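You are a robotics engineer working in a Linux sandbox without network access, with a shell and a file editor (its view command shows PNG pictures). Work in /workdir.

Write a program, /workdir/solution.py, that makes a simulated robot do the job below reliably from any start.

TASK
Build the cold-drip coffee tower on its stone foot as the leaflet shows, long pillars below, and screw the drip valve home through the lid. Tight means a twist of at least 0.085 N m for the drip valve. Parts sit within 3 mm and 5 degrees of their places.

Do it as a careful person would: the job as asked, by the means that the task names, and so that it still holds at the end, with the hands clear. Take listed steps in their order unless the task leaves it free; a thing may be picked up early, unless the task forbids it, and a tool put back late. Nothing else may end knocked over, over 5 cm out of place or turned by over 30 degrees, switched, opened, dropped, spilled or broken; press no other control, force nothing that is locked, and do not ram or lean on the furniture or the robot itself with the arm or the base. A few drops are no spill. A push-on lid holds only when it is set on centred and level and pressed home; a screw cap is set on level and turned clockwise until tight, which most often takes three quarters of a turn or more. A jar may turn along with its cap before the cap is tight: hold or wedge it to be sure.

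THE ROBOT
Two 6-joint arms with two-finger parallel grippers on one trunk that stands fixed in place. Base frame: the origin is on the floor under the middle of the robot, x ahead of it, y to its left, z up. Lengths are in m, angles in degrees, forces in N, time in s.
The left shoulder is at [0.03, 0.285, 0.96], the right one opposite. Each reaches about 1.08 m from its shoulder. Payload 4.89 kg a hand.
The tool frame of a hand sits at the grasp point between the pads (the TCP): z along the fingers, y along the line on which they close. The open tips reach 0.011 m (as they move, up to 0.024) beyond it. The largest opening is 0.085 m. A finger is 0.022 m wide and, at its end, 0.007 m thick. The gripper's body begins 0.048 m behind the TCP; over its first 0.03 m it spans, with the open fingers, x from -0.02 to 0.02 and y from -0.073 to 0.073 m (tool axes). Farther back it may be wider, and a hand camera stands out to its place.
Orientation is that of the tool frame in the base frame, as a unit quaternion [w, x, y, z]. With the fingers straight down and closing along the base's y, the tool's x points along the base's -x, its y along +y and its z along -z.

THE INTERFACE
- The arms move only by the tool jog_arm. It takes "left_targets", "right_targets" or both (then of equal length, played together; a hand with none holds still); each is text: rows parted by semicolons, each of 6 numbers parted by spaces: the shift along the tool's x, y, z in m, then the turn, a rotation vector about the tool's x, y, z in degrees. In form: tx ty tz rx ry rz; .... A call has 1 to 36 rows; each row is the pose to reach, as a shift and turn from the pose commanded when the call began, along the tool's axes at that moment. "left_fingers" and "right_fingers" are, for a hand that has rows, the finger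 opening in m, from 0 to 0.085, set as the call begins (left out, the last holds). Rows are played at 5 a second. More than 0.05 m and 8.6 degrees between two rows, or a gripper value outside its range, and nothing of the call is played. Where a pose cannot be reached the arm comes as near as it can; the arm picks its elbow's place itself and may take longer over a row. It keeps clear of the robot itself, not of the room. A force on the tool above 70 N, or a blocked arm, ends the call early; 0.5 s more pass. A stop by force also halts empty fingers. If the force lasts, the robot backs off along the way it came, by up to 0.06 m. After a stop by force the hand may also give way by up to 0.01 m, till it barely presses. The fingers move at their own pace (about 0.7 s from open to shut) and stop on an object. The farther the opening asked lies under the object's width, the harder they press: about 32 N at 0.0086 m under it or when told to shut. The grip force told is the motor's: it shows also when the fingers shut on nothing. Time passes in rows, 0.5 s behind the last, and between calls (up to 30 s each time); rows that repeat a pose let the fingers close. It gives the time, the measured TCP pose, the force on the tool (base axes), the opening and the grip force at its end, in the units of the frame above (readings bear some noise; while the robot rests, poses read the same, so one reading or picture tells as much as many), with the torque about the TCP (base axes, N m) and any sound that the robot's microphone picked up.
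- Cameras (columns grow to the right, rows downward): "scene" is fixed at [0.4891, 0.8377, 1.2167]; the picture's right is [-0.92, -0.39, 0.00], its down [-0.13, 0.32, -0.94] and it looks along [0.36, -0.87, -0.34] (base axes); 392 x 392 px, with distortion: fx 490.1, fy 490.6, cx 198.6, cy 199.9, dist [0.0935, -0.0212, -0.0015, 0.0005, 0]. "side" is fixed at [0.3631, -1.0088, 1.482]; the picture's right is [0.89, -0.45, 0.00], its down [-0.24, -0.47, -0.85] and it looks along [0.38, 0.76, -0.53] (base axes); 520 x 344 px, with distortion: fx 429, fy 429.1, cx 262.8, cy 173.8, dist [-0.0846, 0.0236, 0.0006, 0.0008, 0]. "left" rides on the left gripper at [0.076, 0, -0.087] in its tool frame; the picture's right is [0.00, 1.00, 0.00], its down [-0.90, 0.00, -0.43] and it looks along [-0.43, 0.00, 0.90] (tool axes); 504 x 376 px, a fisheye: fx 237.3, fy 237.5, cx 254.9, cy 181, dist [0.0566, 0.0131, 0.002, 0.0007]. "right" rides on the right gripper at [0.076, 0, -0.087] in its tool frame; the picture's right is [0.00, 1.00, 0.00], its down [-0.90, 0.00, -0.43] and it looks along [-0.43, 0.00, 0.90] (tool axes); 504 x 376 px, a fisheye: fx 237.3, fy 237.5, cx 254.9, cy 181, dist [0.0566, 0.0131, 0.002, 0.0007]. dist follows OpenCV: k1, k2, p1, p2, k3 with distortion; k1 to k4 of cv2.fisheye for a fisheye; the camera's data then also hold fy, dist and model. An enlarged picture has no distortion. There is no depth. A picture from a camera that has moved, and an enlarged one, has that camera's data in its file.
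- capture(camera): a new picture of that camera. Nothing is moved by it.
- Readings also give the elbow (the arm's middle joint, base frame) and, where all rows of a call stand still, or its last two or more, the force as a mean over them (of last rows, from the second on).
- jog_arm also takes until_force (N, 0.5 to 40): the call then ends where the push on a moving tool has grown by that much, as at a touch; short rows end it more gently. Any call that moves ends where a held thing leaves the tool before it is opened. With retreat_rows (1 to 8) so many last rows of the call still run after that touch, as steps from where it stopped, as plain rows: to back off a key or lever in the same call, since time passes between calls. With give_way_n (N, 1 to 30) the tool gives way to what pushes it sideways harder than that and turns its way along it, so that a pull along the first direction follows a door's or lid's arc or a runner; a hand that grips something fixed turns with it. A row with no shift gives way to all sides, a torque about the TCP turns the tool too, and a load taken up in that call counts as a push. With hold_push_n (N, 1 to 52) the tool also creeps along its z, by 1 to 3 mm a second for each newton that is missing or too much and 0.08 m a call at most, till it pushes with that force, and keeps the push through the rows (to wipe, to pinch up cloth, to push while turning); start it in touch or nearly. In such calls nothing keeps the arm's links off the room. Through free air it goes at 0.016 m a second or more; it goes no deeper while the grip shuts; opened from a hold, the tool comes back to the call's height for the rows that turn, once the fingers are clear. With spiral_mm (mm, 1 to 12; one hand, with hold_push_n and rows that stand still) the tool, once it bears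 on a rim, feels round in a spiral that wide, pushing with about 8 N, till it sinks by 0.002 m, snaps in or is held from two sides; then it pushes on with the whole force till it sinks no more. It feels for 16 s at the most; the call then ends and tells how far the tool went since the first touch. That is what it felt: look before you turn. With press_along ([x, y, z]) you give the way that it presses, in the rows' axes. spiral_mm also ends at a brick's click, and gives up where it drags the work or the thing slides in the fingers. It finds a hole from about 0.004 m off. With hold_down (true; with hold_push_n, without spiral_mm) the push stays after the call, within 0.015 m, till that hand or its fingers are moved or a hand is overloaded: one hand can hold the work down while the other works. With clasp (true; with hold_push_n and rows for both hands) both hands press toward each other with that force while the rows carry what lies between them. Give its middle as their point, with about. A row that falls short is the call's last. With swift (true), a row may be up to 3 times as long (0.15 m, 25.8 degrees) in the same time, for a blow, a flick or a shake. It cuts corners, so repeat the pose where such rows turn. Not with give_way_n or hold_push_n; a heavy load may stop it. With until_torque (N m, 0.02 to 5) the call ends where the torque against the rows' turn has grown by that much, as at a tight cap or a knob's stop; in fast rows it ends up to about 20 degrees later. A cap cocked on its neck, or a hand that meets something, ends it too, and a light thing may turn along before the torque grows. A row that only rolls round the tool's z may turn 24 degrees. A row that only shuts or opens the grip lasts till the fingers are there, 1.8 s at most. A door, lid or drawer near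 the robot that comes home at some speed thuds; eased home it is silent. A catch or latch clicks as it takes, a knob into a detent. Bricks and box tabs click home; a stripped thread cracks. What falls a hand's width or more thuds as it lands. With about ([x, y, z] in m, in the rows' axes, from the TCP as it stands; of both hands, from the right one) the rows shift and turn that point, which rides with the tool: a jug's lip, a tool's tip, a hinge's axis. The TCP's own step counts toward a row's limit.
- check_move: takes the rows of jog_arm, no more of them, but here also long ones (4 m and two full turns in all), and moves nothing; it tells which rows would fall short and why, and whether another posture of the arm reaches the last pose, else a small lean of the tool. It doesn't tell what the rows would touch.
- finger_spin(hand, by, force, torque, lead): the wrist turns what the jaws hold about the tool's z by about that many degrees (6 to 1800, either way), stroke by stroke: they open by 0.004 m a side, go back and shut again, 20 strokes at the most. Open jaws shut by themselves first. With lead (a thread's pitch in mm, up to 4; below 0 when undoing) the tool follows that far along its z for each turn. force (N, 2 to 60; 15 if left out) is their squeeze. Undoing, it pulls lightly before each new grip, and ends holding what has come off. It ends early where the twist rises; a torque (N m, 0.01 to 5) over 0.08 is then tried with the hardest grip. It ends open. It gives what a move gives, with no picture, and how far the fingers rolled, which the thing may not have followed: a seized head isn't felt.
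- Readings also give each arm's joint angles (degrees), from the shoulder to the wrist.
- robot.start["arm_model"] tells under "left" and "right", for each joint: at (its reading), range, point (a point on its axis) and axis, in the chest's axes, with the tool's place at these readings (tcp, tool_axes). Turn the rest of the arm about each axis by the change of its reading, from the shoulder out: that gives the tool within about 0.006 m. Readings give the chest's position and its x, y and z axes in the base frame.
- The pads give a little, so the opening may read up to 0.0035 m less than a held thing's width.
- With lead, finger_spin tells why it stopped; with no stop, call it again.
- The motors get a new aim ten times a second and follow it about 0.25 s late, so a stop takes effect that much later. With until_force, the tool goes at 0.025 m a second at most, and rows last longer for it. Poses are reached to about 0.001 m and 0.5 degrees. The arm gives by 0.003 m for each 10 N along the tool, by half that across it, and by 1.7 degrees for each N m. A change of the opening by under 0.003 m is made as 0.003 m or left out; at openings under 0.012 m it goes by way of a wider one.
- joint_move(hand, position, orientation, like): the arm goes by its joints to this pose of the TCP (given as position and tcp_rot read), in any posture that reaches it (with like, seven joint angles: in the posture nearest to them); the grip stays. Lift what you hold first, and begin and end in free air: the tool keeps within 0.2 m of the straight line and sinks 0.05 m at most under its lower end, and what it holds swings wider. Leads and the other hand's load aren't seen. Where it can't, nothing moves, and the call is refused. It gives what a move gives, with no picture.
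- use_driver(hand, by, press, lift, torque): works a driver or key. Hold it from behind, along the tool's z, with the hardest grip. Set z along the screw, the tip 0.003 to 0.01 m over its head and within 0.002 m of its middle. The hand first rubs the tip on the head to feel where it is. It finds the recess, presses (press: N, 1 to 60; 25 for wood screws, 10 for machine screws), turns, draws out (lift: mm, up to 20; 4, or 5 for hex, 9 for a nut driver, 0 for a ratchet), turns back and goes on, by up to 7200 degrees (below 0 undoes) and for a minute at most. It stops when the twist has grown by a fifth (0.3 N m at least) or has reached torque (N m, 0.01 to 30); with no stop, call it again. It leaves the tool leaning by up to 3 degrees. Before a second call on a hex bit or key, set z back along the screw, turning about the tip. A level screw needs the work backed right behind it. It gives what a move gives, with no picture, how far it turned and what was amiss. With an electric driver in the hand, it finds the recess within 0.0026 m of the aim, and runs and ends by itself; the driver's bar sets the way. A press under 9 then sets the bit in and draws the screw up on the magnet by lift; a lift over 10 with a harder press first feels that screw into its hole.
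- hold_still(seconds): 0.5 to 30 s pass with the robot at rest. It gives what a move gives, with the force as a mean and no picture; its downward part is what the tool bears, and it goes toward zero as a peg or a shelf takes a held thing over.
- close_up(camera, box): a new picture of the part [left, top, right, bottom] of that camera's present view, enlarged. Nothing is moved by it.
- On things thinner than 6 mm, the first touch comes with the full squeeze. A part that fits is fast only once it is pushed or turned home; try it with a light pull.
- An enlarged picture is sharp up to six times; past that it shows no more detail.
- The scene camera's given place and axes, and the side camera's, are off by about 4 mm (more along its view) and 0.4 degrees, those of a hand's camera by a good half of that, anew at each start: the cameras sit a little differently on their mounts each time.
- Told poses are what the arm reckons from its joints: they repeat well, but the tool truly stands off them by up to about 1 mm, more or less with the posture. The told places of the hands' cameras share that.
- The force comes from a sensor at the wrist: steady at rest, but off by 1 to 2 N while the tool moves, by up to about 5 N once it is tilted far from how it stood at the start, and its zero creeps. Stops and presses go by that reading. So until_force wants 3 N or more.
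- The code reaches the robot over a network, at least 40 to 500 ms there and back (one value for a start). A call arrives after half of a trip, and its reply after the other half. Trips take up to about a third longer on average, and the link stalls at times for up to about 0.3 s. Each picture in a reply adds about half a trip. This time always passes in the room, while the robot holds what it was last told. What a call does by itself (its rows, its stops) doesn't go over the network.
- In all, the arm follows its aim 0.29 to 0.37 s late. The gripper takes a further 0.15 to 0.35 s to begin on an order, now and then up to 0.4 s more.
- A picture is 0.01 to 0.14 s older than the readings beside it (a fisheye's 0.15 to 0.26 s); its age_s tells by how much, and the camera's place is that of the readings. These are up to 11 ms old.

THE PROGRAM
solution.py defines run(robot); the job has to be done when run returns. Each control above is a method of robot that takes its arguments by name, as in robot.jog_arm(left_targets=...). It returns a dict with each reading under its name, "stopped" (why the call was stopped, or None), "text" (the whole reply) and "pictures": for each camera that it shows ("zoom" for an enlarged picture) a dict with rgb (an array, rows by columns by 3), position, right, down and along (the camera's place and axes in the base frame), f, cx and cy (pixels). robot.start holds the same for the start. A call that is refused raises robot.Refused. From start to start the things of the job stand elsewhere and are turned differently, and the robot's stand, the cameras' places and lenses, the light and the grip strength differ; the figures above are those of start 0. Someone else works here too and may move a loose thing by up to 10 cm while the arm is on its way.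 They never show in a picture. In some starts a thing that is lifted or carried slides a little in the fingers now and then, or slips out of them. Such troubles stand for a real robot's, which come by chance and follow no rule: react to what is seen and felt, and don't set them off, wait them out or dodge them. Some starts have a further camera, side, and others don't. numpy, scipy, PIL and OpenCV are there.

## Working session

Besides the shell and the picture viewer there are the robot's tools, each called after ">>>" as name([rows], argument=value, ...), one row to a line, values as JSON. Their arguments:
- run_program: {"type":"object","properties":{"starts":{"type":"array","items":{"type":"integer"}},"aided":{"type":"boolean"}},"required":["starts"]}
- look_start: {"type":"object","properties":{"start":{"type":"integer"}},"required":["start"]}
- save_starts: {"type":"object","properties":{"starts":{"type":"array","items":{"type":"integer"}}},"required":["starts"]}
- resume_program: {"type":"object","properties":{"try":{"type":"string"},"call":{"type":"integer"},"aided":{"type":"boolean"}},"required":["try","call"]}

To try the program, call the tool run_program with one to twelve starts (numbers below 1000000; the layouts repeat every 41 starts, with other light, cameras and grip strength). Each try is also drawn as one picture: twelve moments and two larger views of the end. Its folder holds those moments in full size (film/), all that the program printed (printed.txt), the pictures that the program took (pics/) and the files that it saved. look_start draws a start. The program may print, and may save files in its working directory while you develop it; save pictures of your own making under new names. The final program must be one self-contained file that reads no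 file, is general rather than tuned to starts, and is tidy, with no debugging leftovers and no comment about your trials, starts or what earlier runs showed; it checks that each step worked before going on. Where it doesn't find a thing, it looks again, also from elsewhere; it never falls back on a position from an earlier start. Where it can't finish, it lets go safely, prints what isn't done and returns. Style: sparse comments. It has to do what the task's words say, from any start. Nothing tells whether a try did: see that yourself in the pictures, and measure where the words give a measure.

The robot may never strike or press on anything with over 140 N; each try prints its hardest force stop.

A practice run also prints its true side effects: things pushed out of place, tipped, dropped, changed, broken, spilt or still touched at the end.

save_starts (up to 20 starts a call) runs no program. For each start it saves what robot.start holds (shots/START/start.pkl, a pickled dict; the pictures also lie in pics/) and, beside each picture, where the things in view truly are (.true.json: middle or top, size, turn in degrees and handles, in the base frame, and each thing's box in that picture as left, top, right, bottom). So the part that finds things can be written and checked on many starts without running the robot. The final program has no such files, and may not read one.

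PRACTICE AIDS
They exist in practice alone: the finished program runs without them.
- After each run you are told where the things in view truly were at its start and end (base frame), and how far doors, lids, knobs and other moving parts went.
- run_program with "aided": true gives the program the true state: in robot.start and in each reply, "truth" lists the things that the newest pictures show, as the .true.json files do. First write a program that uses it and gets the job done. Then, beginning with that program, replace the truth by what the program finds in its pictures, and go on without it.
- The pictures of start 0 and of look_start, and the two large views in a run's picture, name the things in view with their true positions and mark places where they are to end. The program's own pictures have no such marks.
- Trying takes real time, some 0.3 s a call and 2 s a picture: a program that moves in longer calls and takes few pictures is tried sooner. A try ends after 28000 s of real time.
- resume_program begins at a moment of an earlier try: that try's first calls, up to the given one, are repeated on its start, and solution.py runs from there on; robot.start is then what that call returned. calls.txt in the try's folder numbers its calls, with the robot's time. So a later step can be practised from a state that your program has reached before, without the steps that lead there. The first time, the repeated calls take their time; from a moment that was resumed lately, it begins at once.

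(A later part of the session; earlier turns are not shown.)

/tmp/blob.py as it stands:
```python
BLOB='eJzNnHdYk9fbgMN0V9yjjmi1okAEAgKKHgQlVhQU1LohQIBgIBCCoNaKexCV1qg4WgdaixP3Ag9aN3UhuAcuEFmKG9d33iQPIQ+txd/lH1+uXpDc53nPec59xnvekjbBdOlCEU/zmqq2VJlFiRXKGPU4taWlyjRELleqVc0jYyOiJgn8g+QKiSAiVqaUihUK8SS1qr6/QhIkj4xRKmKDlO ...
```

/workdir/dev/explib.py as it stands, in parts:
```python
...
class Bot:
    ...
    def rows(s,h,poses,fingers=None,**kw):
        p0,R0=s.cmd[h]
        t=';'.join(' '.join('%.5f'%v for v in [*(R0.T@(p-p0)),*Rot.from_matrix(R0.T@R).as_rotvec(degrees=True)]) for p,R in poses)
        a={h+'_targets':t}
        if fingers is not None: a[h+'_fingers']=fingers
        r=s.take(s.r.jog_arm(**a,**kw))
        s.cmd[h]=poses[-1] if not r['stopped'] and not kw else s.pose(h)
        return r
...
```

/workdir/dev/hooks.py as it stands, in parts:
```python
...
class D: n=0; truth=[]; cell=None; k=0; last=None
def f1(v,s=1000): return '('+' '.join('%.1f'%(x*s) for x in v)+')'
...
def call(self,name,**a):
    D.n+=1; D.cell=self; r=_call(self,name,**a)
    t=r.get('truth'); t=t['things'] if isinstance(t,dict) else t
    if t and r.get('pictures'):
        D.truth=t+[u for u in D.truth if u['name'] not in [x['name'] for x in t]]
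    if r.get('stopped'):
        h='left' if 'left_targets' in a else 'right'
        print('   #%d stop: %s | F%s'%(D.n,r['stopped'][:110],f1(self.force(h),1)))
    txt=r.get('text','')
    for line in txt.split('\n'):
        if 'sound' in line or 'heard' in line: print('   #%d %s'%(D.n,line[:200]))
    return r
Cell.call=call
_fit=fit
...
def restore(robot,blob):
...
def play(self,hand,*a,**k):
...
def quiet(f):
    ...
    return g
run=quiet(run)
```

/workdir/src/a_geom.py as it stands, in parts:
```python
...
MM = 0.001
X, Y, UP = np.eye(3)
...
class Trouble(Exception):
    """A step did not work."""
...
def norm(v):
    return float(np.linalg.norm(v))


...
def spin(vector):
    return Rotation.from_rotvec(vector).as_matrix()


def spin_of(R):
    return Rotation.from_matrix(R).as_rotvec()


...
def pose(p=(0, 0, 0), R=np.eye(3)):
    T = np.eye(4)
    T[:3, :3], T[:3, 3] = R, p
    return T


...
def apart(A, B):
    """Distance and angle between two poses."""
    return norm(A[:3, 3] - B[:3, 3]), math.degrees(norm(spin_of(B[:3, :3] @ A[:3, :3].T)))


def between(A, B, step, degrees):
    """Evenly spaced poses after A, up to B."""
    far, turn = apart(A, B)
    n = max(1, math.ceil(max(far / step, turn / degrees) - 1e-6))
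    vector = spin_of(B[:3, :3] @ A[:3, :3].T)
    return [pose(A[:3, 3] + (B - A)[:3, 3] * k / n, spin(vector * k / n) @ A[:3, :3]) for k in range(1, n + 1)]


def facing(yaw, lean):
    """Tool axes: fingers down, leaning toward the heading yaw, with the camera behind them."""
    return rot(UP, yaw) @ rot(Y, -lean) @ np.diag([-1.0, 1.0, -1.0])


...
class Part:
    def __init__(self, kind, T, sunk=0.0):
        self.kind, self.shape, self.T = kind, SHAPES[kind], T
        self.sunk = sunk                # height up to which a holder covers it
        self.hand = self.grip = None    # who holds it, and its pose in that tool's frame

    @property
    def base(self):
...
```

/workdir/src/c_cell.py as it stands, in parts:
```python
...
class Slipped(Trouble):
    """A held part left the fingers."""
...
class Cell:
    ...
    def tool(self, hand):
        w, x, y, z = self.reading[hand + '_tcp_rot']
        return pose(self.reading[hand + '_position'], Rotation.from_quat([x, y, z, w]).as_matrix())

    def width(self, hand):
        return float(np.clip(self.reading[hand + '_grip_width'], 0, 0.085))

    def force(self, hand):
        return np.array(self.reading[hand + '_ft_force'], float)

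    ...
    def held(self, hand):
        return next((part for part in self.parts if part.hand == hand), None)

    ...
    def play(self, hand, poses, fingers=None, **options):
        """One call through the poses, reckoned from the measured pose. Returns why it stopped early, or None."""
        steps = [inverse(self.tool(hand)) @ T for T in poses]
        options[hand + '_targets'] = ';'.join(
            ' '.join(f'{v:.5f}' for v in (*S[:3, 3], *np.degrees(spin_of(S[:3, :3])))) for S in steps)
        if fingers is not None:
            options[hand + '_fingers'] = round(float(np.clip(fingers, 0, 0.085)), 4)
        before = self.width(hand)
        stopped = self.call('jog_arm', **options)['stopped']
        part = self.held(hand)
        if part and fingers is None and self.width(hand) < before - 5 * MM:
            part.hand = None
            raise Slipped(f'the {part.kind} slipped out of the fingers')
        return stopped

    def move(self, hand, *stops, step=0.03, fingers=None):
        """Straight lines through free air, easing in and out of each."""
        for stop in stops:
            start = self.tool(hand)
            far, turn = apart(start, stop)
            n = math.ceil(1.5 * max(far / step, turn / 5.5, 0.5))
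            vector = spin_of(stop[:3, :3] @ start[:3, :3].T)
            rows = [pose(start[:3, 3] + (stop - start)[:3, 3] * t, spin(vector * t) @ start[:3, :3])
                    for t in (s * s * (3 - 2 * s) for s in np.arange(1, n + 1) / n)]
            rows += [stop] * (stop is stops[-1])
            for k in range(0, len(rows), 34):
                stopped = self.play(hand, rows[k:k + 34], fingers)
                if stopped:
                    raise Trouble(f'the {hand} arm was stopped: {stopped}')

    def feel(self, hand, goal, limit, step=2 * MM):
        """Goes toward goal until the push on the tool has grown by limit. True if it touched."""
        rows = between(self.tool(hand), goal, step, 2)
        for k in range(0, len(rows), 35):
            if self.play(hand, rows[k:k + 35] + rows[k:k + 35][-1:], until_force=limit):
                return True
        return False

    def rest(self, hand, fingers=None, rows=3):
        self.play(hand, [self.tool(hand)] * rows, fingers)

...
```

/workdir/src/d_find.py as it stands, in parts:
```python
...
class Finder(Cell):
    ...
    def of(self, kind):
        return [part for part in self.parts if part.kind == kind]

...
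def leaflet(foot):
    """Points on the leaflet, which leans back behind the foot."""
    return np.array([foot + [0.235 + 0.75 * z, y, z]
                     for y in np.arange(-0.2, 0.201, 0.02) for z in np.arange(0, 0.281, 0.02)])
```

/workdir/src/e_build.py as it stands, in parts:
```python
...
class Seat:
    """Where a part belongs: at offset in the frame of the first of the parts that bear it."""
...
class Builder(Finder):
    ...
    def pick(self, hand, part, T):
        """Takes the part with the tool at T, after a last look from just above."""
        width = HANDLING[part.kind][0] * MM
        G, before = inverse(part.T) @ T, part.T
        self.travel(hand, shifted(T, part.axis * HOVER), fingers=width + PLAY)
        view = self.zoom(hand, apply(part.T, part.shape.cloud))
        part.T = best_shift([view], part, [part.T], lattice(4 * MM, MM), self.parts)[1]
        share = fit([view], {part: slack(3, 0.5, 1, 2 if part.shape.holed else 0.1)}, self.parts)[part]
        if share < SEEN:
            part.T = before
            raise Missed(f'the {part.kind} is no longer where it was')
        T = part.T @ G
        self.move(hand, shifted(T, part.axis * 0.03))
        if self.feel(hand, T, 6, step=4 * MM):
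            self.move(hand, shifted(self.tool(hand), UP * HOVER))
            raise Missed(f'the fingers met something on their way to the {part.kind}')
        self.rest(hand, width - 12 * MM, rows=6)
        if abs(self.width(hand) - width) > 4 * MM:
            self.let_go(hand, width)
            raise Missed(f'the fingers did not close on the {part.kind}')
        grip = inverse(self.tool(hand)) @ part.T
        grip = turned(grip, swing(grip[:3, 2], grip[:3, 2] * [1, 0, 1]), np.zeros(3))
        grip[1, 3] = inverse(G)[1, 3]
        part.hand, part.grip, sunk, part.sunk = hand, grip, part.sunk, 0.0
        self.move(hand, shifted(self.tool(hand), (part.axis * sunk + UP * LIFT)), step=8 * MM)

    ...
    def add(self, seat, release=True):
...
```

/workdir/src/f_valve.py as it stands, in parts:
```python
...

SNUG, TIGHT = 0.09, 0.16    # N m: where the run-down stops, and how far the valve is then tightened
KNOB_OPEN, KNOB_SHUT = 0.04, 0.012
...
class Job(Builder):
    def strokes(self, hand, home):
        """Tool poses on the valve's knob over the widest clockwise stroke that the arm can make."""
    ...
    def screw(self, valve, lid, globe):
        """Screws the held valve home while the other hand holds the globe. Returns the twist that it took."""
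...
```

View /tmp/a.png

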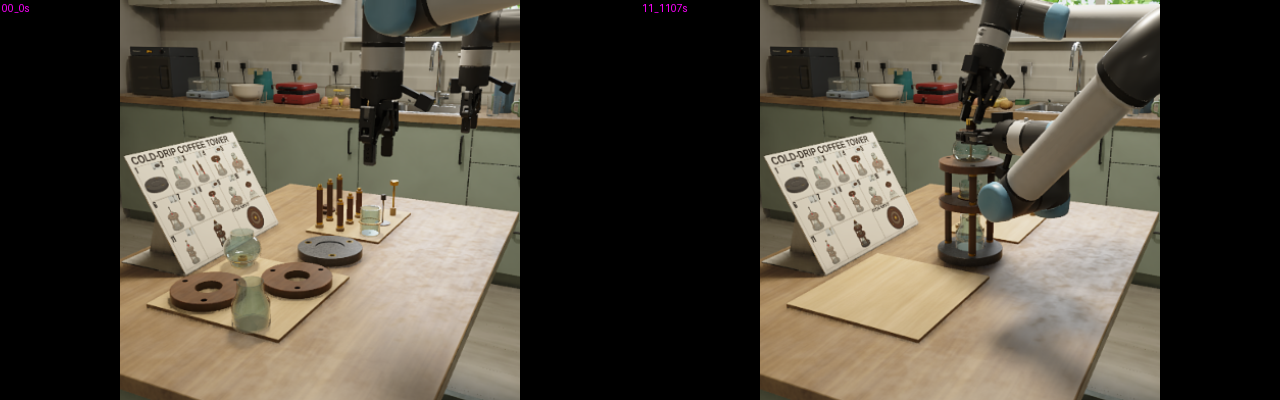

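```bash
cd /workdir; python3 - <<'EOF'
s=open('src/c_cell.py').read()
old=s[s.index("        before = self.width(hand)\n        stopped"):s.index("    def rest(self")]
new='''        stopped = self.call('jog_arm', **options)['stopped']
        part = self.held(hand)
        if part and self.width(hand) < part.width - 6 * MM:
            part.hand = None
            raise Slipped(f'the {part.kind} slipped out of the fingers')
        return stopped

    def follow(self, hand, rows, fingers=None, **options):
        """Plays rows(), anew whenever a pad merely lost its touch. Returns why it stopped for good, or None."""
        for _ in range(6):
            poses, stopped = rows(), None
            for k in range(0, len(poses), 36):
                stopped = stopped or self.play(hand, poses[k:k + 36], fingers, **options)
            if not stopped or 'left the tool' not in stopped:
                break
        return stopped

    def move(self, hand, *stops, step=0.03, fingers=None):
        """Straight lines through free air."""
        for stop in stops:
            stopped = self.follow(hand, lambda: eased(self.tool(hand), stop, step) + [stop] * (stop is stops[-1]), fingers)
            if stopped:
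                raise Trouble(f'the {hand} arm was stopped: {stopped}')

    def feel(self, hand, goal, limit, step=2 * MM):
        """Goes toward goal until the push on the tool has grown by limit. True if it touched."""
        return bool(self.follow(hand, lambda: between(self.tool(hand), goal, step, 2) + [goal], until_force=limit))

'''
s=s.replace(old,new)
s=s.replace("self.play(hand, [self.tool(hand)] * rows, fingers)","self.follow(hand, lambda: [self.tool(hand)] * rows, fingers)")
open('src/c_cell.py','w').write(s)
s=open('src/a_geom.py').read()
old=s[s.index("def between("):s.index("def facing(")]
new='''def blend(A, B, shares):
    vector = spin_of(B[:3, :3] @ A[:3, :3].T)
    return [pose(A[:3, 3] + (B - A)[:3, 3] * t, spin(vector * t) @ A[:3, :3]) for t in shares]


def between(A, B, step, degrees):
    """Evenly spaced poses after A, up to B."""
    far, turn = apart(A, B)
    n = max(1, math.ceil(max(far / step, turn / degrees) - 1e-6))
    return blend(A, B, np.arange(1, n + 1) / n)


def eased(A, B, step):
    """Poses after A, up to B, that start and end gently."""
    far, turn = apart(A, B)
    n = math.ceil(1.5 * max(far / step, turn / 5.5, 0.5))
    return blend(A, B, [t * t * (3 - 2 * t) for t in np.arange(1, n + 1) / n])


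'''
s=s.replace(old,new)
s=s.replace("        self.hand = self.grip = None    # who holds it, and its pose in that tool's frame\n","        self.hand = self.grip = None    # who holds it, and its pose in that tool's frame\n        self.width = 0.0                # the opening at which it is held\n")
open('src/a_geom.py','w').write(s)
s=open('src/e_build.py').read()
s=s.replace("part.hand, part.grip, sunk, part.sunk = hand, grip, part.sunk, 0.0","part.hand, part.grip, part.width = hand, grip, self.width(hand)\n        sunk, part.sunk = part.sunk, 0.0")
open('src/e_build.py','w').write(s)
s=open('src/f_valve.py').read()
s=s.replace("SNUG, TIGHT = 0.09, 0.16","SNUG, TIGHT = 0.12, 0.16")
open('src/f_valve.py','w').write(s)
s=open('src/d_find.py').read()
s=s.replace("np.arange(-0.2, 0.201, 0.02)","np.arange(-0.26, 0.261, 0.02)")
open('src/d_find.py','w').write(s)
s=open('dev/hooks.py').read()
s=s.replace("""    txt=r.get('text','')
    for line in txt.split('\\n'):
        if 'sound' in line or 'heard' in line: print('   #%d %s'%(D.n,line[:200]))
""","""    for k in r:
        if not k.startswith(('left_','right_','chest')) and k not in('time_s','text','stopped','pictures','truth') and r[k]: print('   #%d KEY %s: %s'%(D.n,k,str(r[k])[:200]))
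""")
s=s.replace("run=quiet(run)\n","")
s+='''
_twist=Job.twist
def twist(self,*a):
    r=_twist(self,*a); print('      twist %.3f'%r); return r
Job.twist=twist
'''
open('dev/hooks.py','w').write(s)
open('dev/q.py','w').write("\nrun=quiet(run)\n")
EOF
cat > dev/r4.py <<'EOF'
def tr(j,cam='left'):
    j.call('capture',camera=cam)
    return ' '.join('%s %s yaw%.0f'%(t['name'][-6:],f1(t['centre']),t['yaw']) for t in D.truth if t['name'] in('water globe','drip valve'))
_t2=Job.tighten
def tighten(self,hand,home,end):
    print('#',D.n,'in',tr(self),f1(self.force(hand),1),f1(self.force('left'),1))
    r=_t2(self,hand,home,end); print('#',D.n,'out',tr(self))
    if r:
        st=self.strokes(hand,home)
        for _ in range(2):
            self.move(hand,st[0]); z=self.twist(hand,home); self.rest(hand,KNOB_SHUT,rows=5)
            for T in st[1:]:
                self.play(hand,[T]*2); print('   over %.3f'%(_twist(self,hand,home)-z))
            self.rest(hand,KNOB_OPEN,rows=4); print(tr(self))
    return r
Job.tighten=tighten
def run(robot):
    j=restore(robot,BLOB); lid,globe=j.of('lid')[0],j.of('globe')[0]
    valve=j.add(Seat('valve',[lid,globe],UP*-67*MM),release=False)
    print(tr(j))
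    print(j.screw(valve,lid,globe))
    print(tr(j))
EOF
python3 dev/blob.py runs/023_start44/state_424.pkl > /tmp/blob.py; ./mk.sh dev/hooks.py /tmp/blob.py dev/r4.py dev/q.py
```

```text
(no output)
```

>>> resume_program(try="runs/023_start44", call=424, aided=true)

```text
start 44: the program ran to its end; ended at 1444 s after 241 calls; force stops 0; side effects: none; picture: runs/024_start44/film.png
truly, at the start (base frame, m): tower foot middle [0.835, 0.02, 0.752], turned -90.0 degrees; long pillar middle [0.945, -0.145, 0.812], turned -90.0 degrees; long pillar middle [0.945, -0.215, 0.812], turned -90.0 degrees; long pillar middle [0.945, -0.285, 0.812], turned -90.0 degrees; ring shelf middle [0.832, 0.229, 0.757], turned -90.0 degrees; short pillar middle [0.88, -0.145, 0.795], turned -90.0 degrees; short pillar middle [0.88, -0.215, 0.795], turned -90.0 degrees; short pillar middle [0.88, -0.285, 0.795], turned -90.0 degrees; ring shelf middle [0.976, 0.432, 0.757], turned -138.0 degrees; coffee carafe middle [0.773, 0.37, 0.791], turned -161.0 degrees; grounds beaker middle [0.794, -0.155, 0.786], turned -90.0 degrees; stemmed filter middle [0.814, -0.296, 0.793], turned 1.0 degrees; water globe middle [1.0, 0.123, 0.786], turned 141.0 degrees; globe lid middle [0.977, -0.337, 0.759], turned 4.0 degrees; drip valve middle [0.792, -0.35, 0.803], turned 90.0 degrees; pillar board middle [0.86, -0.255, 0.756], turned -90.0 degrees
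truly, at the end (base frame, m): tower foot middle [0.835, 0.02, 0.752], turned -90.0 degrees; long pillar middle [0.897, 0.02, 0.819], turned -74.0 degrees; long pillar middle [0.804, 0.074, 0.819], turned -5.0 degrees; long pillar middle [0.803, -0.033, 0.819], turned -65.0 degrees; ring shelf middle [0.835, 0.02, 0.883], turned -91.0 degrees; short pillar middle [0.897, 0.019, 0.929], turned -68.0 degrees; short pillar middle [0.805, 0.075, 0.929], turned -92.0 degrees; short pillar middle [0.803, -0.033, 0.929], turned -79.0 degrees; ring shelf middle [0.835, 0.02, 0.976], turned 148.0 degrees; coffee carafe middle [0.835, 0.02, 0.803], turned 175.0 degrees; grounds beaker middle [0.835, 0.02, 0.894], turned -91.0 degrees; stemmed filter middle [0.835, 0.02, 0.905], turned -36.0 degrees; water globe middle [0.836, 0.02, 1.01], turned 99.0 degrees; globe lid middle [0.836, 0.021, 1.057], turned -6.0 degrees; drip valve middle [0.836, 0.02, 1.029], turned 84.0 degrees; coffee tower leaflet middle [1.174, 0.015, 0.873], turned -90.0 degrees
0.17835791618483987
```

```bash
cd /workdir; sed -n '/bear_down/,$p' runs/024*/log.txt | cut -c1-170 | awk '/twist|over/{printf "%s%s ", ($1=="over"?"o":""), $2; next}{print "\n" $0}' | grep -v '^$'; grep -B3 bear_down runs/024*/log.txt | head -4 | cut -c1-150
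```

```text
#447 t=993 cpu=4 bear_down left F(0.1 0.7 0.2) w85.0
   #448 KEY left joints allow a turn about the tool's z of: [170.0, -170.0]
   #449 KEY left joints allow a turn about the tool's z of: [170.0, -170.0]
   #450 stop: stopped in row 7 (left hand): the force on the tool changed by as much as was asked; the commanded pose now li | F(0.1 -0.3 0.7)
   #450 KEY left joints allow a turn about the tool's z of: [170.0, -170.0]
   #450 KEY stopped in row 7 (left hand): the force on the tool changed by as much as was asked; the commanded pose now lies on the row's line, as far along as the tool g
   #451 KEY left joints allow a turn about the tool's z of: [170.0, -170.0]
   #452 KEY right joints allow a turn about the tool's z of: [230.0, -110.0]
   #453 KEY right joints allow a turn about the tool's z of: [230.0, -110.0]
   #454 KEY right joints allow a turn about the tool's z of: [230.0, -110.0]
   #455 KEY right joints allow a turn about the tool's z of: [130.0, -210.0]
   #456 KEY right joints allow a turn about the tool's z of: [130.0, -210.0]
   #457 KEY right joints allow a turn about the tool's z of: [230.0, -110.0]
   #458 KEY right joints allow a turn about the tool's z of: [230.0, -110.0]
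   #459 KEY right joints allow a turn about the tool's z of: [130.0, -210.0]
   #460 KEY right joints allow a turn about the tool's z of: [130.0, -210.0]
   #461 KEY right joints allow a turn about the tool's z of: [230.0, -110.0]
   #462 KEY right joints allow a turn about the tool's z of: [230.0, -110.0]
   #463 KEY right joints allow a turn about the tool's z of: [130.0, -210.0]
   #464 KEY right joints allow a turn about the tool's z of: [130.0, -210.0]
   #465 KEY right joints allow a turn about the tool's z of: [230.0, -110.0]
   #466 KEY right joints allow a turn about the tool's z of: [230.0, -110.0]
   #467 KEY right joints allow a turn about the tool's z of: [130.0, -210.0]
   #468 KEY right joints allow a turn about the tool's z of: [130.0, -210.0]
   #469 KEY right joints allow a turn about the tool's z of: [230.0, -110.0]
   #470 KEY right joints allow a turn about the tool's z of: [230.0, -110.0]
   #471 KEY right joints allow a turn about the tool's z of: [130.0, -210.0]
   #472 KEY right joints allow a turn about the tool's z of: [130.0, -210.0]
   #473 KEY right joints allow a turn about the tool's z of: [230.0, -110.0]
   #474 KEY right joints allow a turn about the tool's z of: [230.0, -110.0]
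   #475 KEY right joints allow a turn about the tool's z of: [130.0, -210.0]
   #476 KEY right joints allow a turn about the tool's z of: [130.0, -210.0]
   #477 KEY right joints allow a turn about the tool's z of: [230.0, -110.0]
   #478 KEY right joints allow a turn about the tool's z of: [230.0, -110.0]
   #479 KEY right joints allow a turn about the tool's z of: [130.0, -210.0]
   #480 KEY right joints allow a turn about the tool's z of: [130.0, -210.0]
   #481 KEY right joints allow a turn about the tool's z of: [230.0, -110.0]
   #482 KEY right joints allow a turn about the tool's z of: [230.0, -110.0]
   #483 KEY right joints allow a turn about the tool's z of: [130.0, -210.0]
   #484 KEY right joints allow a turn about the tool's z of: [130.0, -210.0]
   #485 KEY right joints allow a turn about the tool's z of: [230.0, -110.0]
   #486 KEY right joints allow a turn about the tool's z of: [230.0, -110.0]
   #487 KEY right joints allow a turn about the tool's z of: [130.0, -210.0]
   #488 KEY right joints allow a turn about the tool's z of: [130.0, -210.0]
   #489 KEY right joints allow a turn about the tool's z of: [230.0, -110.0]
   #490 KEY right joints allow a turn about the tool's z of: [230.0, -110.0]
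   #491 KEY right joints allow a turn about the tool's z of: [130.0, -210.0]
   #492 KEY right joints allow a turn about the tool's z of: [130.0, -210.0]
   #493 KEY right joints allow a turn about the tool's z of: [230.0, -110.0]
   #494 KEY right joints allow a turn about the tool's z of: [230.0, -110.0]
   #495 KEY right joints allow a turn about the tool's z of: [130.0, -210.0]
   #496 KEY right joints allow a turn about the tool's z of: [130.0, -210.0]
   #497 KEY right joints allow a turn about the tool's z of: [230.0, -110.0]
   #498 KEY right joints allow a turn about the tool's z of: [230.0, -110.0]
   #499 stop: stopped in row 17 (right hand): the torque grew by the amount asked; the commanded pose is now the measured on | F(0.6 -0.7 -0.6)
   #499 KEY right joints allow a turn about the tool's z of: [140.0, -200.0]
   #499 KEY stopped in row 17 (right hand): the torque grew by the amount asked; the commanded pose is now the measured one
# 499 in  globe (835.0 21.0 1010.0) yaw129  valve (835.0 21.0 1029.0) yaw130 (0.6 -0.7 -0.6) (-1.0 0.5 8.6)
   #501 KEY right joints allow a turn about the tool's z of: [140.0, -200.0]
0.026 
   #504 KEY right joints allow a turn about the tool's z of: [140.0, -200.0]
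   #505 KEY right joints allow a turn about the tool's z of: [140.0, -200.0]
0.168 
   #508 KEY right joints allow a turn about the tool's z of: [140.0, -200.0]
0.180 
   #511 KEY right joints allow a turn about the tool's z of: [140.0, -210.0]
0.217 
   #514 KEY right joints allow a turn about the tool's z of: [140.0, -210.0]
0.068 
#516 tighten -> None
# 516 out  globe (835.0 21.0 1010.0) yaw129  valve (835.0 21.0 1029.0) yaw122
   #518 KEY right joints allow a turn about the tool's z of: [140.0, -210.0]
   #519 KEY right joints allow a turn about the tool's z of: [230.0, -110.0]
   #520 KEY right joints allow a turn about the tool's z of: [230.0, -110.0]
   #521 stop: stopped in row 2 (right hand): the torque grew by the amount asked; the commanded pose is now the measured one | F(-0.4 1.5 -0.1)
   #521 KEY right joints allow a turn about the tool's z of: [230.0, -120.0]
   #521 KEY stopped in row 2 (right hand): the torque grew by the amount asked; the commanded pose is now the measured one
# 521 in  globe (834.0 21.0 1010.0) yaw129  valve (834.0 21.0 1029.0) yaw121 (-0.4 1.5 -0.1) (-0.2 0.7 7.3)
   #523 stop: stopped in row 4 (left hand): the held thing left the tool; the commanded pose is now the measured one | F(-0.6 0.7 0.3)
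   #523 KEY right joints allow a turn about the tool's z of: [230.0, -120.0]
   #523 KEY stopped in row 4 (left hand): the held thing left the tool; the commanded pose is now the measured one
   #524 KEY right joints allow a turn about the tool's z of: [230.0, -120.0]
-0.021 
   #527 KEY right joints allow a turn about the tool's z of: [230.0, -120.0]
   #528 KEY right joints allow a turn about the tool's z of: [220.0, -120.0]
0.162 
   #531 KEY right joints allow a turn about the tool's z of: [220.0, -120.0]
-0.016 
#533 tighten -> 0.17835791618483987
# 533 out  globe (834.0 21.0 1010.0) yaw130  valve (834.0 21.0 1029.0) yaw119
   #535 KEY right joints allow a turn about the tool's z of: [230.0, -110.0]
-0.011 
   #538 KEY right joints allow a turn about the tool's z of: [230.0, -110.0]
   #539 KEY right joints allow a turn about the tool's z of: [220.0, -120.0]
o0.134 
   #542 KEY right joints allow a turn about the tool's z of: [220.0, -130.0]
o0.449 
   #545 KEY right joints allow a turn about the tool's z of: [210.0, -130.0]
o0.394 
   #548 KEY right joints allow a turn about the tool's z of: [210.0, -140.0]
o0.323 
   #551 KEY right joints allow a turn about the tool's z of: [200.0, -140.0]
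o0.218 
   #554 KEY right joints allow a turn about the tool's z of: [200.0, -150.0]
o0.103 
   #557 KEY right joints allow a turn about the tool's z of: [190.0, -150.0]
o0.200 
   #560 KEY right joints allow a turn about the tool's z of: [180.0, -160.0]
o0.374 
   #563 KEY right joints allow a turn about the tool's z of: [180.0, -160.0]
o0.412 
   #566 stop: stopped in row 2 (left hand): the held thing left the tool; the commanded pose is now the measured one | F(-0.7 -0.2 -0.5)
   #566 KEY right joints allow a turn about the tool's z of: [170.0, -170.0]
   #566 KEY stopped in row 2 (left hand): the held thing left the tool; the commanded pose is now the measured one
o0.086 
   #569 KEY right joints allow a turn about the tool's z of: [170.0, -170.0]
o0.312 
   #572 KEY right joints allow a turn about the tool's z of: [160.0, -180.0]
o0.193 
   #575 stop: stopped in row 2 (left hand): the held thing left the tool; the commanded pose is now the measured one | F(1.0 -0.1 0.6)
   #575 KEY right joints allow a turn about the tool's z of: [160.0, -180.0]
   #575 KEY stopped in row 2 (left hand): the held thing left the tool; the commanded pose is now the measured one
o0.030 
   #578 KEY right joints allow a turn about the tool's z of: [150.0, -190.0]
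o0.298 
   #581 KEY right joints allow a turn about the tool's z of: [150.0, -190.0]
o0.454 
   #584 KEY right joints allow a turn about the tool's z of: [140.0, -200.0]
o0.410 
   #587 KEY right joints allow a turn about the tool's z of: [140.0, -200.0]
o0.397 
   #590 KEY right joints allow a turn about the tool's z of: [130.0, -210.0]
o0.288 
   #593 KEY right joints allow a turn about the tool's z of: [130.0, -210.0]
 globe (835.0 21.0 1010.0) yaw123  valve (835.0 21.0 1029.0) yaw108
   #595 KEY right joints allow a turn about the tool's z of: [230.0, -110.0]
-0.026 
   #598 KEY right joints allow a turn about the tool's z of: [230.0, -110.0]
   #599 KEY right joints allow a turn about the tool's z of: [220.0, -120.0]
o0.142 
   #602 KEY right joints allow a turn about the tool's z of: [220.0, -130.0]
o0.114 
   #605 stop: stopped in row 2 (left hand): the held thing left the tool; the commanded pose is now the measured one | F(-0.5 0.0 -3.9)
   #605 KEY right joints allow a turn about the tool's z of: [210.0, -130.0]
   #605 KEY stopped in row 2 (left hand): the held thing left the tool; the commanded pose is now the measured one
o-0.015 
   #608 stop: stopped in row 2 (left hand): the held thing left the tool; the commanded pose is now the measured one | F(0.2 0.5 -1.4)
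   #608 KEY right joints allow a turn about the tool's z of: [210.0, -140.0]
   #608 KEY stopped in row 2 (left hand): the held thing left the tool; the commanded pose is now the measured one
o0.034 
   #611 KEY right joints allow a turn about the tool's z of: [200.0, -140.0]
o0.208 
   #614 KEY right joints allow a turn about the tool's z of: [200.0, -150.0]
o0.221 
   #617 KEY right joints allow a turn about the tool's z of: [190.0, -150.0]
o0.291 
   #620 KEY right joints allow a turn about the tool's z of: [180.0, -160.0]
o0.504 
   #623 KEY right joints allow a turn about the tool's z of: [180.0, -160.0]
o0.386 
   #626 KEY right joints allow a turn about the tool's z of: [170.0, -170.0]
o0.340 
   #629 KEY right joints allow a turn about the tool's z of: [170.0, -170.0]
o0.254 
   #632 KEY right joints allow a turn about the tool's z of: [160.0, -180.0]
o0.124 
   #635 KEY right joints allow a turn about the tool's z of: [160.0, -180.0]
o0.309 
   #638 KEY right joints allow a turn about the tool's z of: [150.0, -190.0]
o0.491 
   #641 KEY right joints allow a turn about the tool's z of: [150.0, -190.0]
o0.525 
   #644 stop: stopped in row 1 (left hand): the held thing left the tool; the commanded pose is now the measured one | F(0.4 -1.8 -1.8)
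   #644 KEY right joints allow a turn about the tool's z of: [140.0, -200.0]
   #644 KEY stopped in row 1 (left hand): the held thing left the tool; the commanded pose is now the measured one
o0.241 
   #647 KEY right joints allow a turn about the tool's z of: [140.0, -200.0]
o0.338 
   #650 KEY right joints allow a turn about the tool's z of: [130.0, -210.0]
o0.293 
   #653 KEY right joints allow a turn about the tool's z of: [130.0, -210.0]
 globe (836.0 21.0 1010.0) yaw97  valve (836.0 21.0 1029.0) yaw82
   #655 KEY right joints allow a turn about the tool's z of: [130.0, -210.0]
   #656 stop: stopped in row 4 (left hand): the held thing left the tool; the commanded pose is now the measured one | F(0.2 0.5 -0.3)
   #656 KEY left joints allow a turn about the tool's z of: [170.0, -170.0]
   #656 KEY stopped in row 4 (left hand): the held thing left the tool; the commanded pose is now the measured one
   #657 KEY left joints allow a turn about the tool's z of: [170.0, -170.0]
   #658 KEY left joints allow a turn about the tool's z of: [170.0, -170.0]
   #659 KEY left joints allow a turn about the tool's z of: [170.0, -170.0]
   #660 KEY right joints allow a turn about the tool's z of: [130.0, -210.0]
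   #661 KEY right joints allow a turn about the tool's z of: [130.0, -210.0]
   #662 KEY left joints allow a turn about the tool's z of: [110.0, -230.0]
     seat error (-0.5 -0.4 -3.9) turn(-0.2 0.0 0.0)
   #664 confirm lid q=0.71 at(835.1 20.9 1044.1) moved(1.2 0.6 -0.1) err(-0.9 -0.1 0.1) tilt 0.0/0 0.51
   #664 confirm valve q=0.61 at(835.6 20.3 974.9) moved(1.6 -0.0 0.7) err(-0.3 0.5 0.9) tilt 0.2/0 
     seat error (-0.4 0.6 -0.8) turn(0.1 -0.2 0.0)
0.17835791618483987
 globe (836.0 20.0 1010.0) yaw99  valve (836.0 20.0 1029.0) yaw84
   #445 KEY right joints allow a turn about the tool's z of: [170.0, -170.0]
   #446 KEY right joints allow a turn about the tool's z of: [230.0, -110.0]
   #447 KEY left joints allow a turn about the tool's z of: [170.0, -170.0]
#447 t=993 cpu=4 bear_down left F(0.1 0.7 0.2) w85.0
```

```bash
cd /workdir; sed -i "s/not k.startswith(('left_','right_','chest'))/not k.startswith(('left','right','chest','stopped'))/" dev/hooks.py; python3 - <<'EOF'
import re,glob,numpy as np
for f in sorted(glob.glob('runs/023_*/log.txt')):
    L=open(f).read().split('\n'); out=[]; qs={}
    for i,l in enumerate(L):
        if ' insert yaw' in l:
            k=[x for x in L[i:i+4] if 'measure' in x][-1].split(' q=')[0].split('measure ')[1]
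            e=[x for x in L[i:i+6] if 'seat error' in x][0]
            v=[float(a) for a in re.findall(r'-?\d+\.\d',e)]
            if np.hypot(*v[:2])>5 or np.linalg.norm(v[3:])>3.5: out.append((k,v))
        m=re.match(r'\s+#\d+ (\w+) (.*) q=(\S+)',l)
        if m: qs.setdefault(m[1],[]).append((float(m[3]),m[2]))
    print(f[9:16],out,{k:min(v) for k,v in qs.items() if k in('pick','measure','confirm')})
EOF
grep -E "confirm" runs/023_start43/log.txt | cut -c1-110 | awk '{k=$1; a[k]=$0; if(!(k in s)){o[n++]=k; s[k]=1}} END{for(i=0;i<n;i++)print a[o[i]]}'; grep -E "measure (valve|lid)" runs/023_start43/log.txt | tail -2 | cut -c1-120
```

```text
start43 [] {'pick': (0.56, 'valve'), 'measure': (0.52, 'globe'), 'confirm': (0.53, 'filter')}
start44 [] {'pick': (0.6, 'globe'), 'measure': (0.54, 'globe'), 'confirm': (0.55, 'globe')}
start45 [] {'pick': (0.56, 'valve'), 'measure': (0.49, 'short pillar'), 'confirm': (0.5, 'short pillar')}
start46 [('shelf', [-2.5, 2.6, -33.8, 1.4, 2.8, 2.5])] {'pick': (0.57, 'valve'), 'measure': (0.46, 'short pillar'), 'confirm': (0.46, 'valve')}
start47 [] {'pick': (0.55, 'valve'), 'measure': (0.48, 'long pillar'), 'confirm': (0.5, 'filter')}
start48 [('shelf', [-3.1, 3.5, -33.4, 1.2, 3.4, 1.5])] {'pick': (0.58, 'globe'), 'measure': (0.52, 'globe'), 'confirm': (0.53, 'globe')}
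start49 [] {'pick': (0.09, 'carafe'), 'measure': (0.54, 'globe'), 'confirm': (0.54, 'short pillar')}
start50 [] {'pick': (0.56, 'valve'), 'measure': (0.56, 'globe'), 'confirm': (0.55, 'filter')}
start51 [] {'pick': (0.59, 'valve'), 'measure': (0.51, 'short pillar'), 'confirm': (0.54, 'filter')}
start52 [] {'pick': (0.58, 'valve'), 'measure': (0.52, 'short pillar'), 'confirm': (0.54, 'globe')}
start53 [] {'pick': (0.56, 'valve'), 'measure': (0.55, 'filter'), 'confirm': (0.55, 'globe')}
start54 [] {'pick': (0.56, 'valve'), 'measure': (0.52, 'globe'), 'confirm': (0.53, 'long pillar')}
   #59 confirm carafe q=0.58 at(785.4 -80.5 760.0) moved(0.2 -0.5 -0.2) err(0.2 -0.4 0.1) tilt 0.3/0 
   #82 confirm long pillar q=0.63 at(847.7 -79.7 755.3) moved(0.5 0.8 -0.4) err(0.6 0.1 -0.2) tilt 0.1/0 
   #106 confirm long pillar q=0.58 at(754.4 -25.9 755.6) moved(-0.4 1.1 -0.0) err(0.5 -0.2 0.1) tilt 0.3/0 
   #130 confirm long pillar q=0.64 at(754.7 -133.9 755.3) moved(0.6 -0.3 -0.3) err(0.6 -0.1 -0.2) tilt 0.2/0 
   #153 confirm shelf q=0.75 at(785.2 -79.7 874.1) moved(-0.2 -0.2 -0.1) err(0.2 0.3 0.1) tilt 0.2/0 
   #175 confirm beaker q=0.69 at(785.2 -80.3 855.9) moved(0.4 0.2 -0.2) err(0.3 -0.3 0.0) tilt 0.1/0 
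   #202 confirm filter q=0.53 at(785.2 -80.0 860.2) moved(0.3 0.1 0.1) err(1.2 -0.1 0.2) tilt 0.1/0 
   #225 confirm short pillar q=0.57 at(846.8 -79.2 883.3) moved(0.1 1.2 -0.5) err(0.8 0.4 0.3) tilt 0.5/0 
   #249 confirm short pillar q=0.61 at(755.0 -26.5 883.1) moved(0.9 0.0 -0.6) err(1.0 -0.7 0.1) tilt 0.3/0 
   #273 confirm short pillar q=0.60 at(755.1 -134.1 883.5) moved(0.9 -0.3 -0.2) err(0.9 -0.2 0.5) tilt 0.3/0 
   #296 confirm shelf q=0.75 at(785.5 -79.6 967.3) moved(0.7 0.1 0.0) err(0.5 0.4 0.3) tilt 0.2/0 
   #322 confirm globe q=0.57 at(785.2 -79.9 969.0) moved(0.0 -0.0 -0.2) err(0.1 0.2 0.1) tilt 0.2/0 
   #350 confirm lid q=0.67 at(784.1 -80.2 1042.9) moved(-0.1 0.2 -1.3) err(0.1 -0.2 -1.1) tilt 0.2/0 
   #536 confirm valve q=0.56 at(784.1 -81.3 974.3) moved(1.1 -1.4 0.1) err(0.7 -0.9 0.3) tilt 0.6/0 
   #369 measure lid q=0.67 at(783.3 -80.0 1044.2) moved(-0.5 0.2 -0.0) err(0.3 -1.0 0.2) tilt 0.0/0 0.47
   #369 measure valve q=0.62 at(783.5 -79.8 978.0) moved(-0.4 0.4 1.3) err(0.6 0.1 1.0) tilt 0.2/0 0.68 0.47
```

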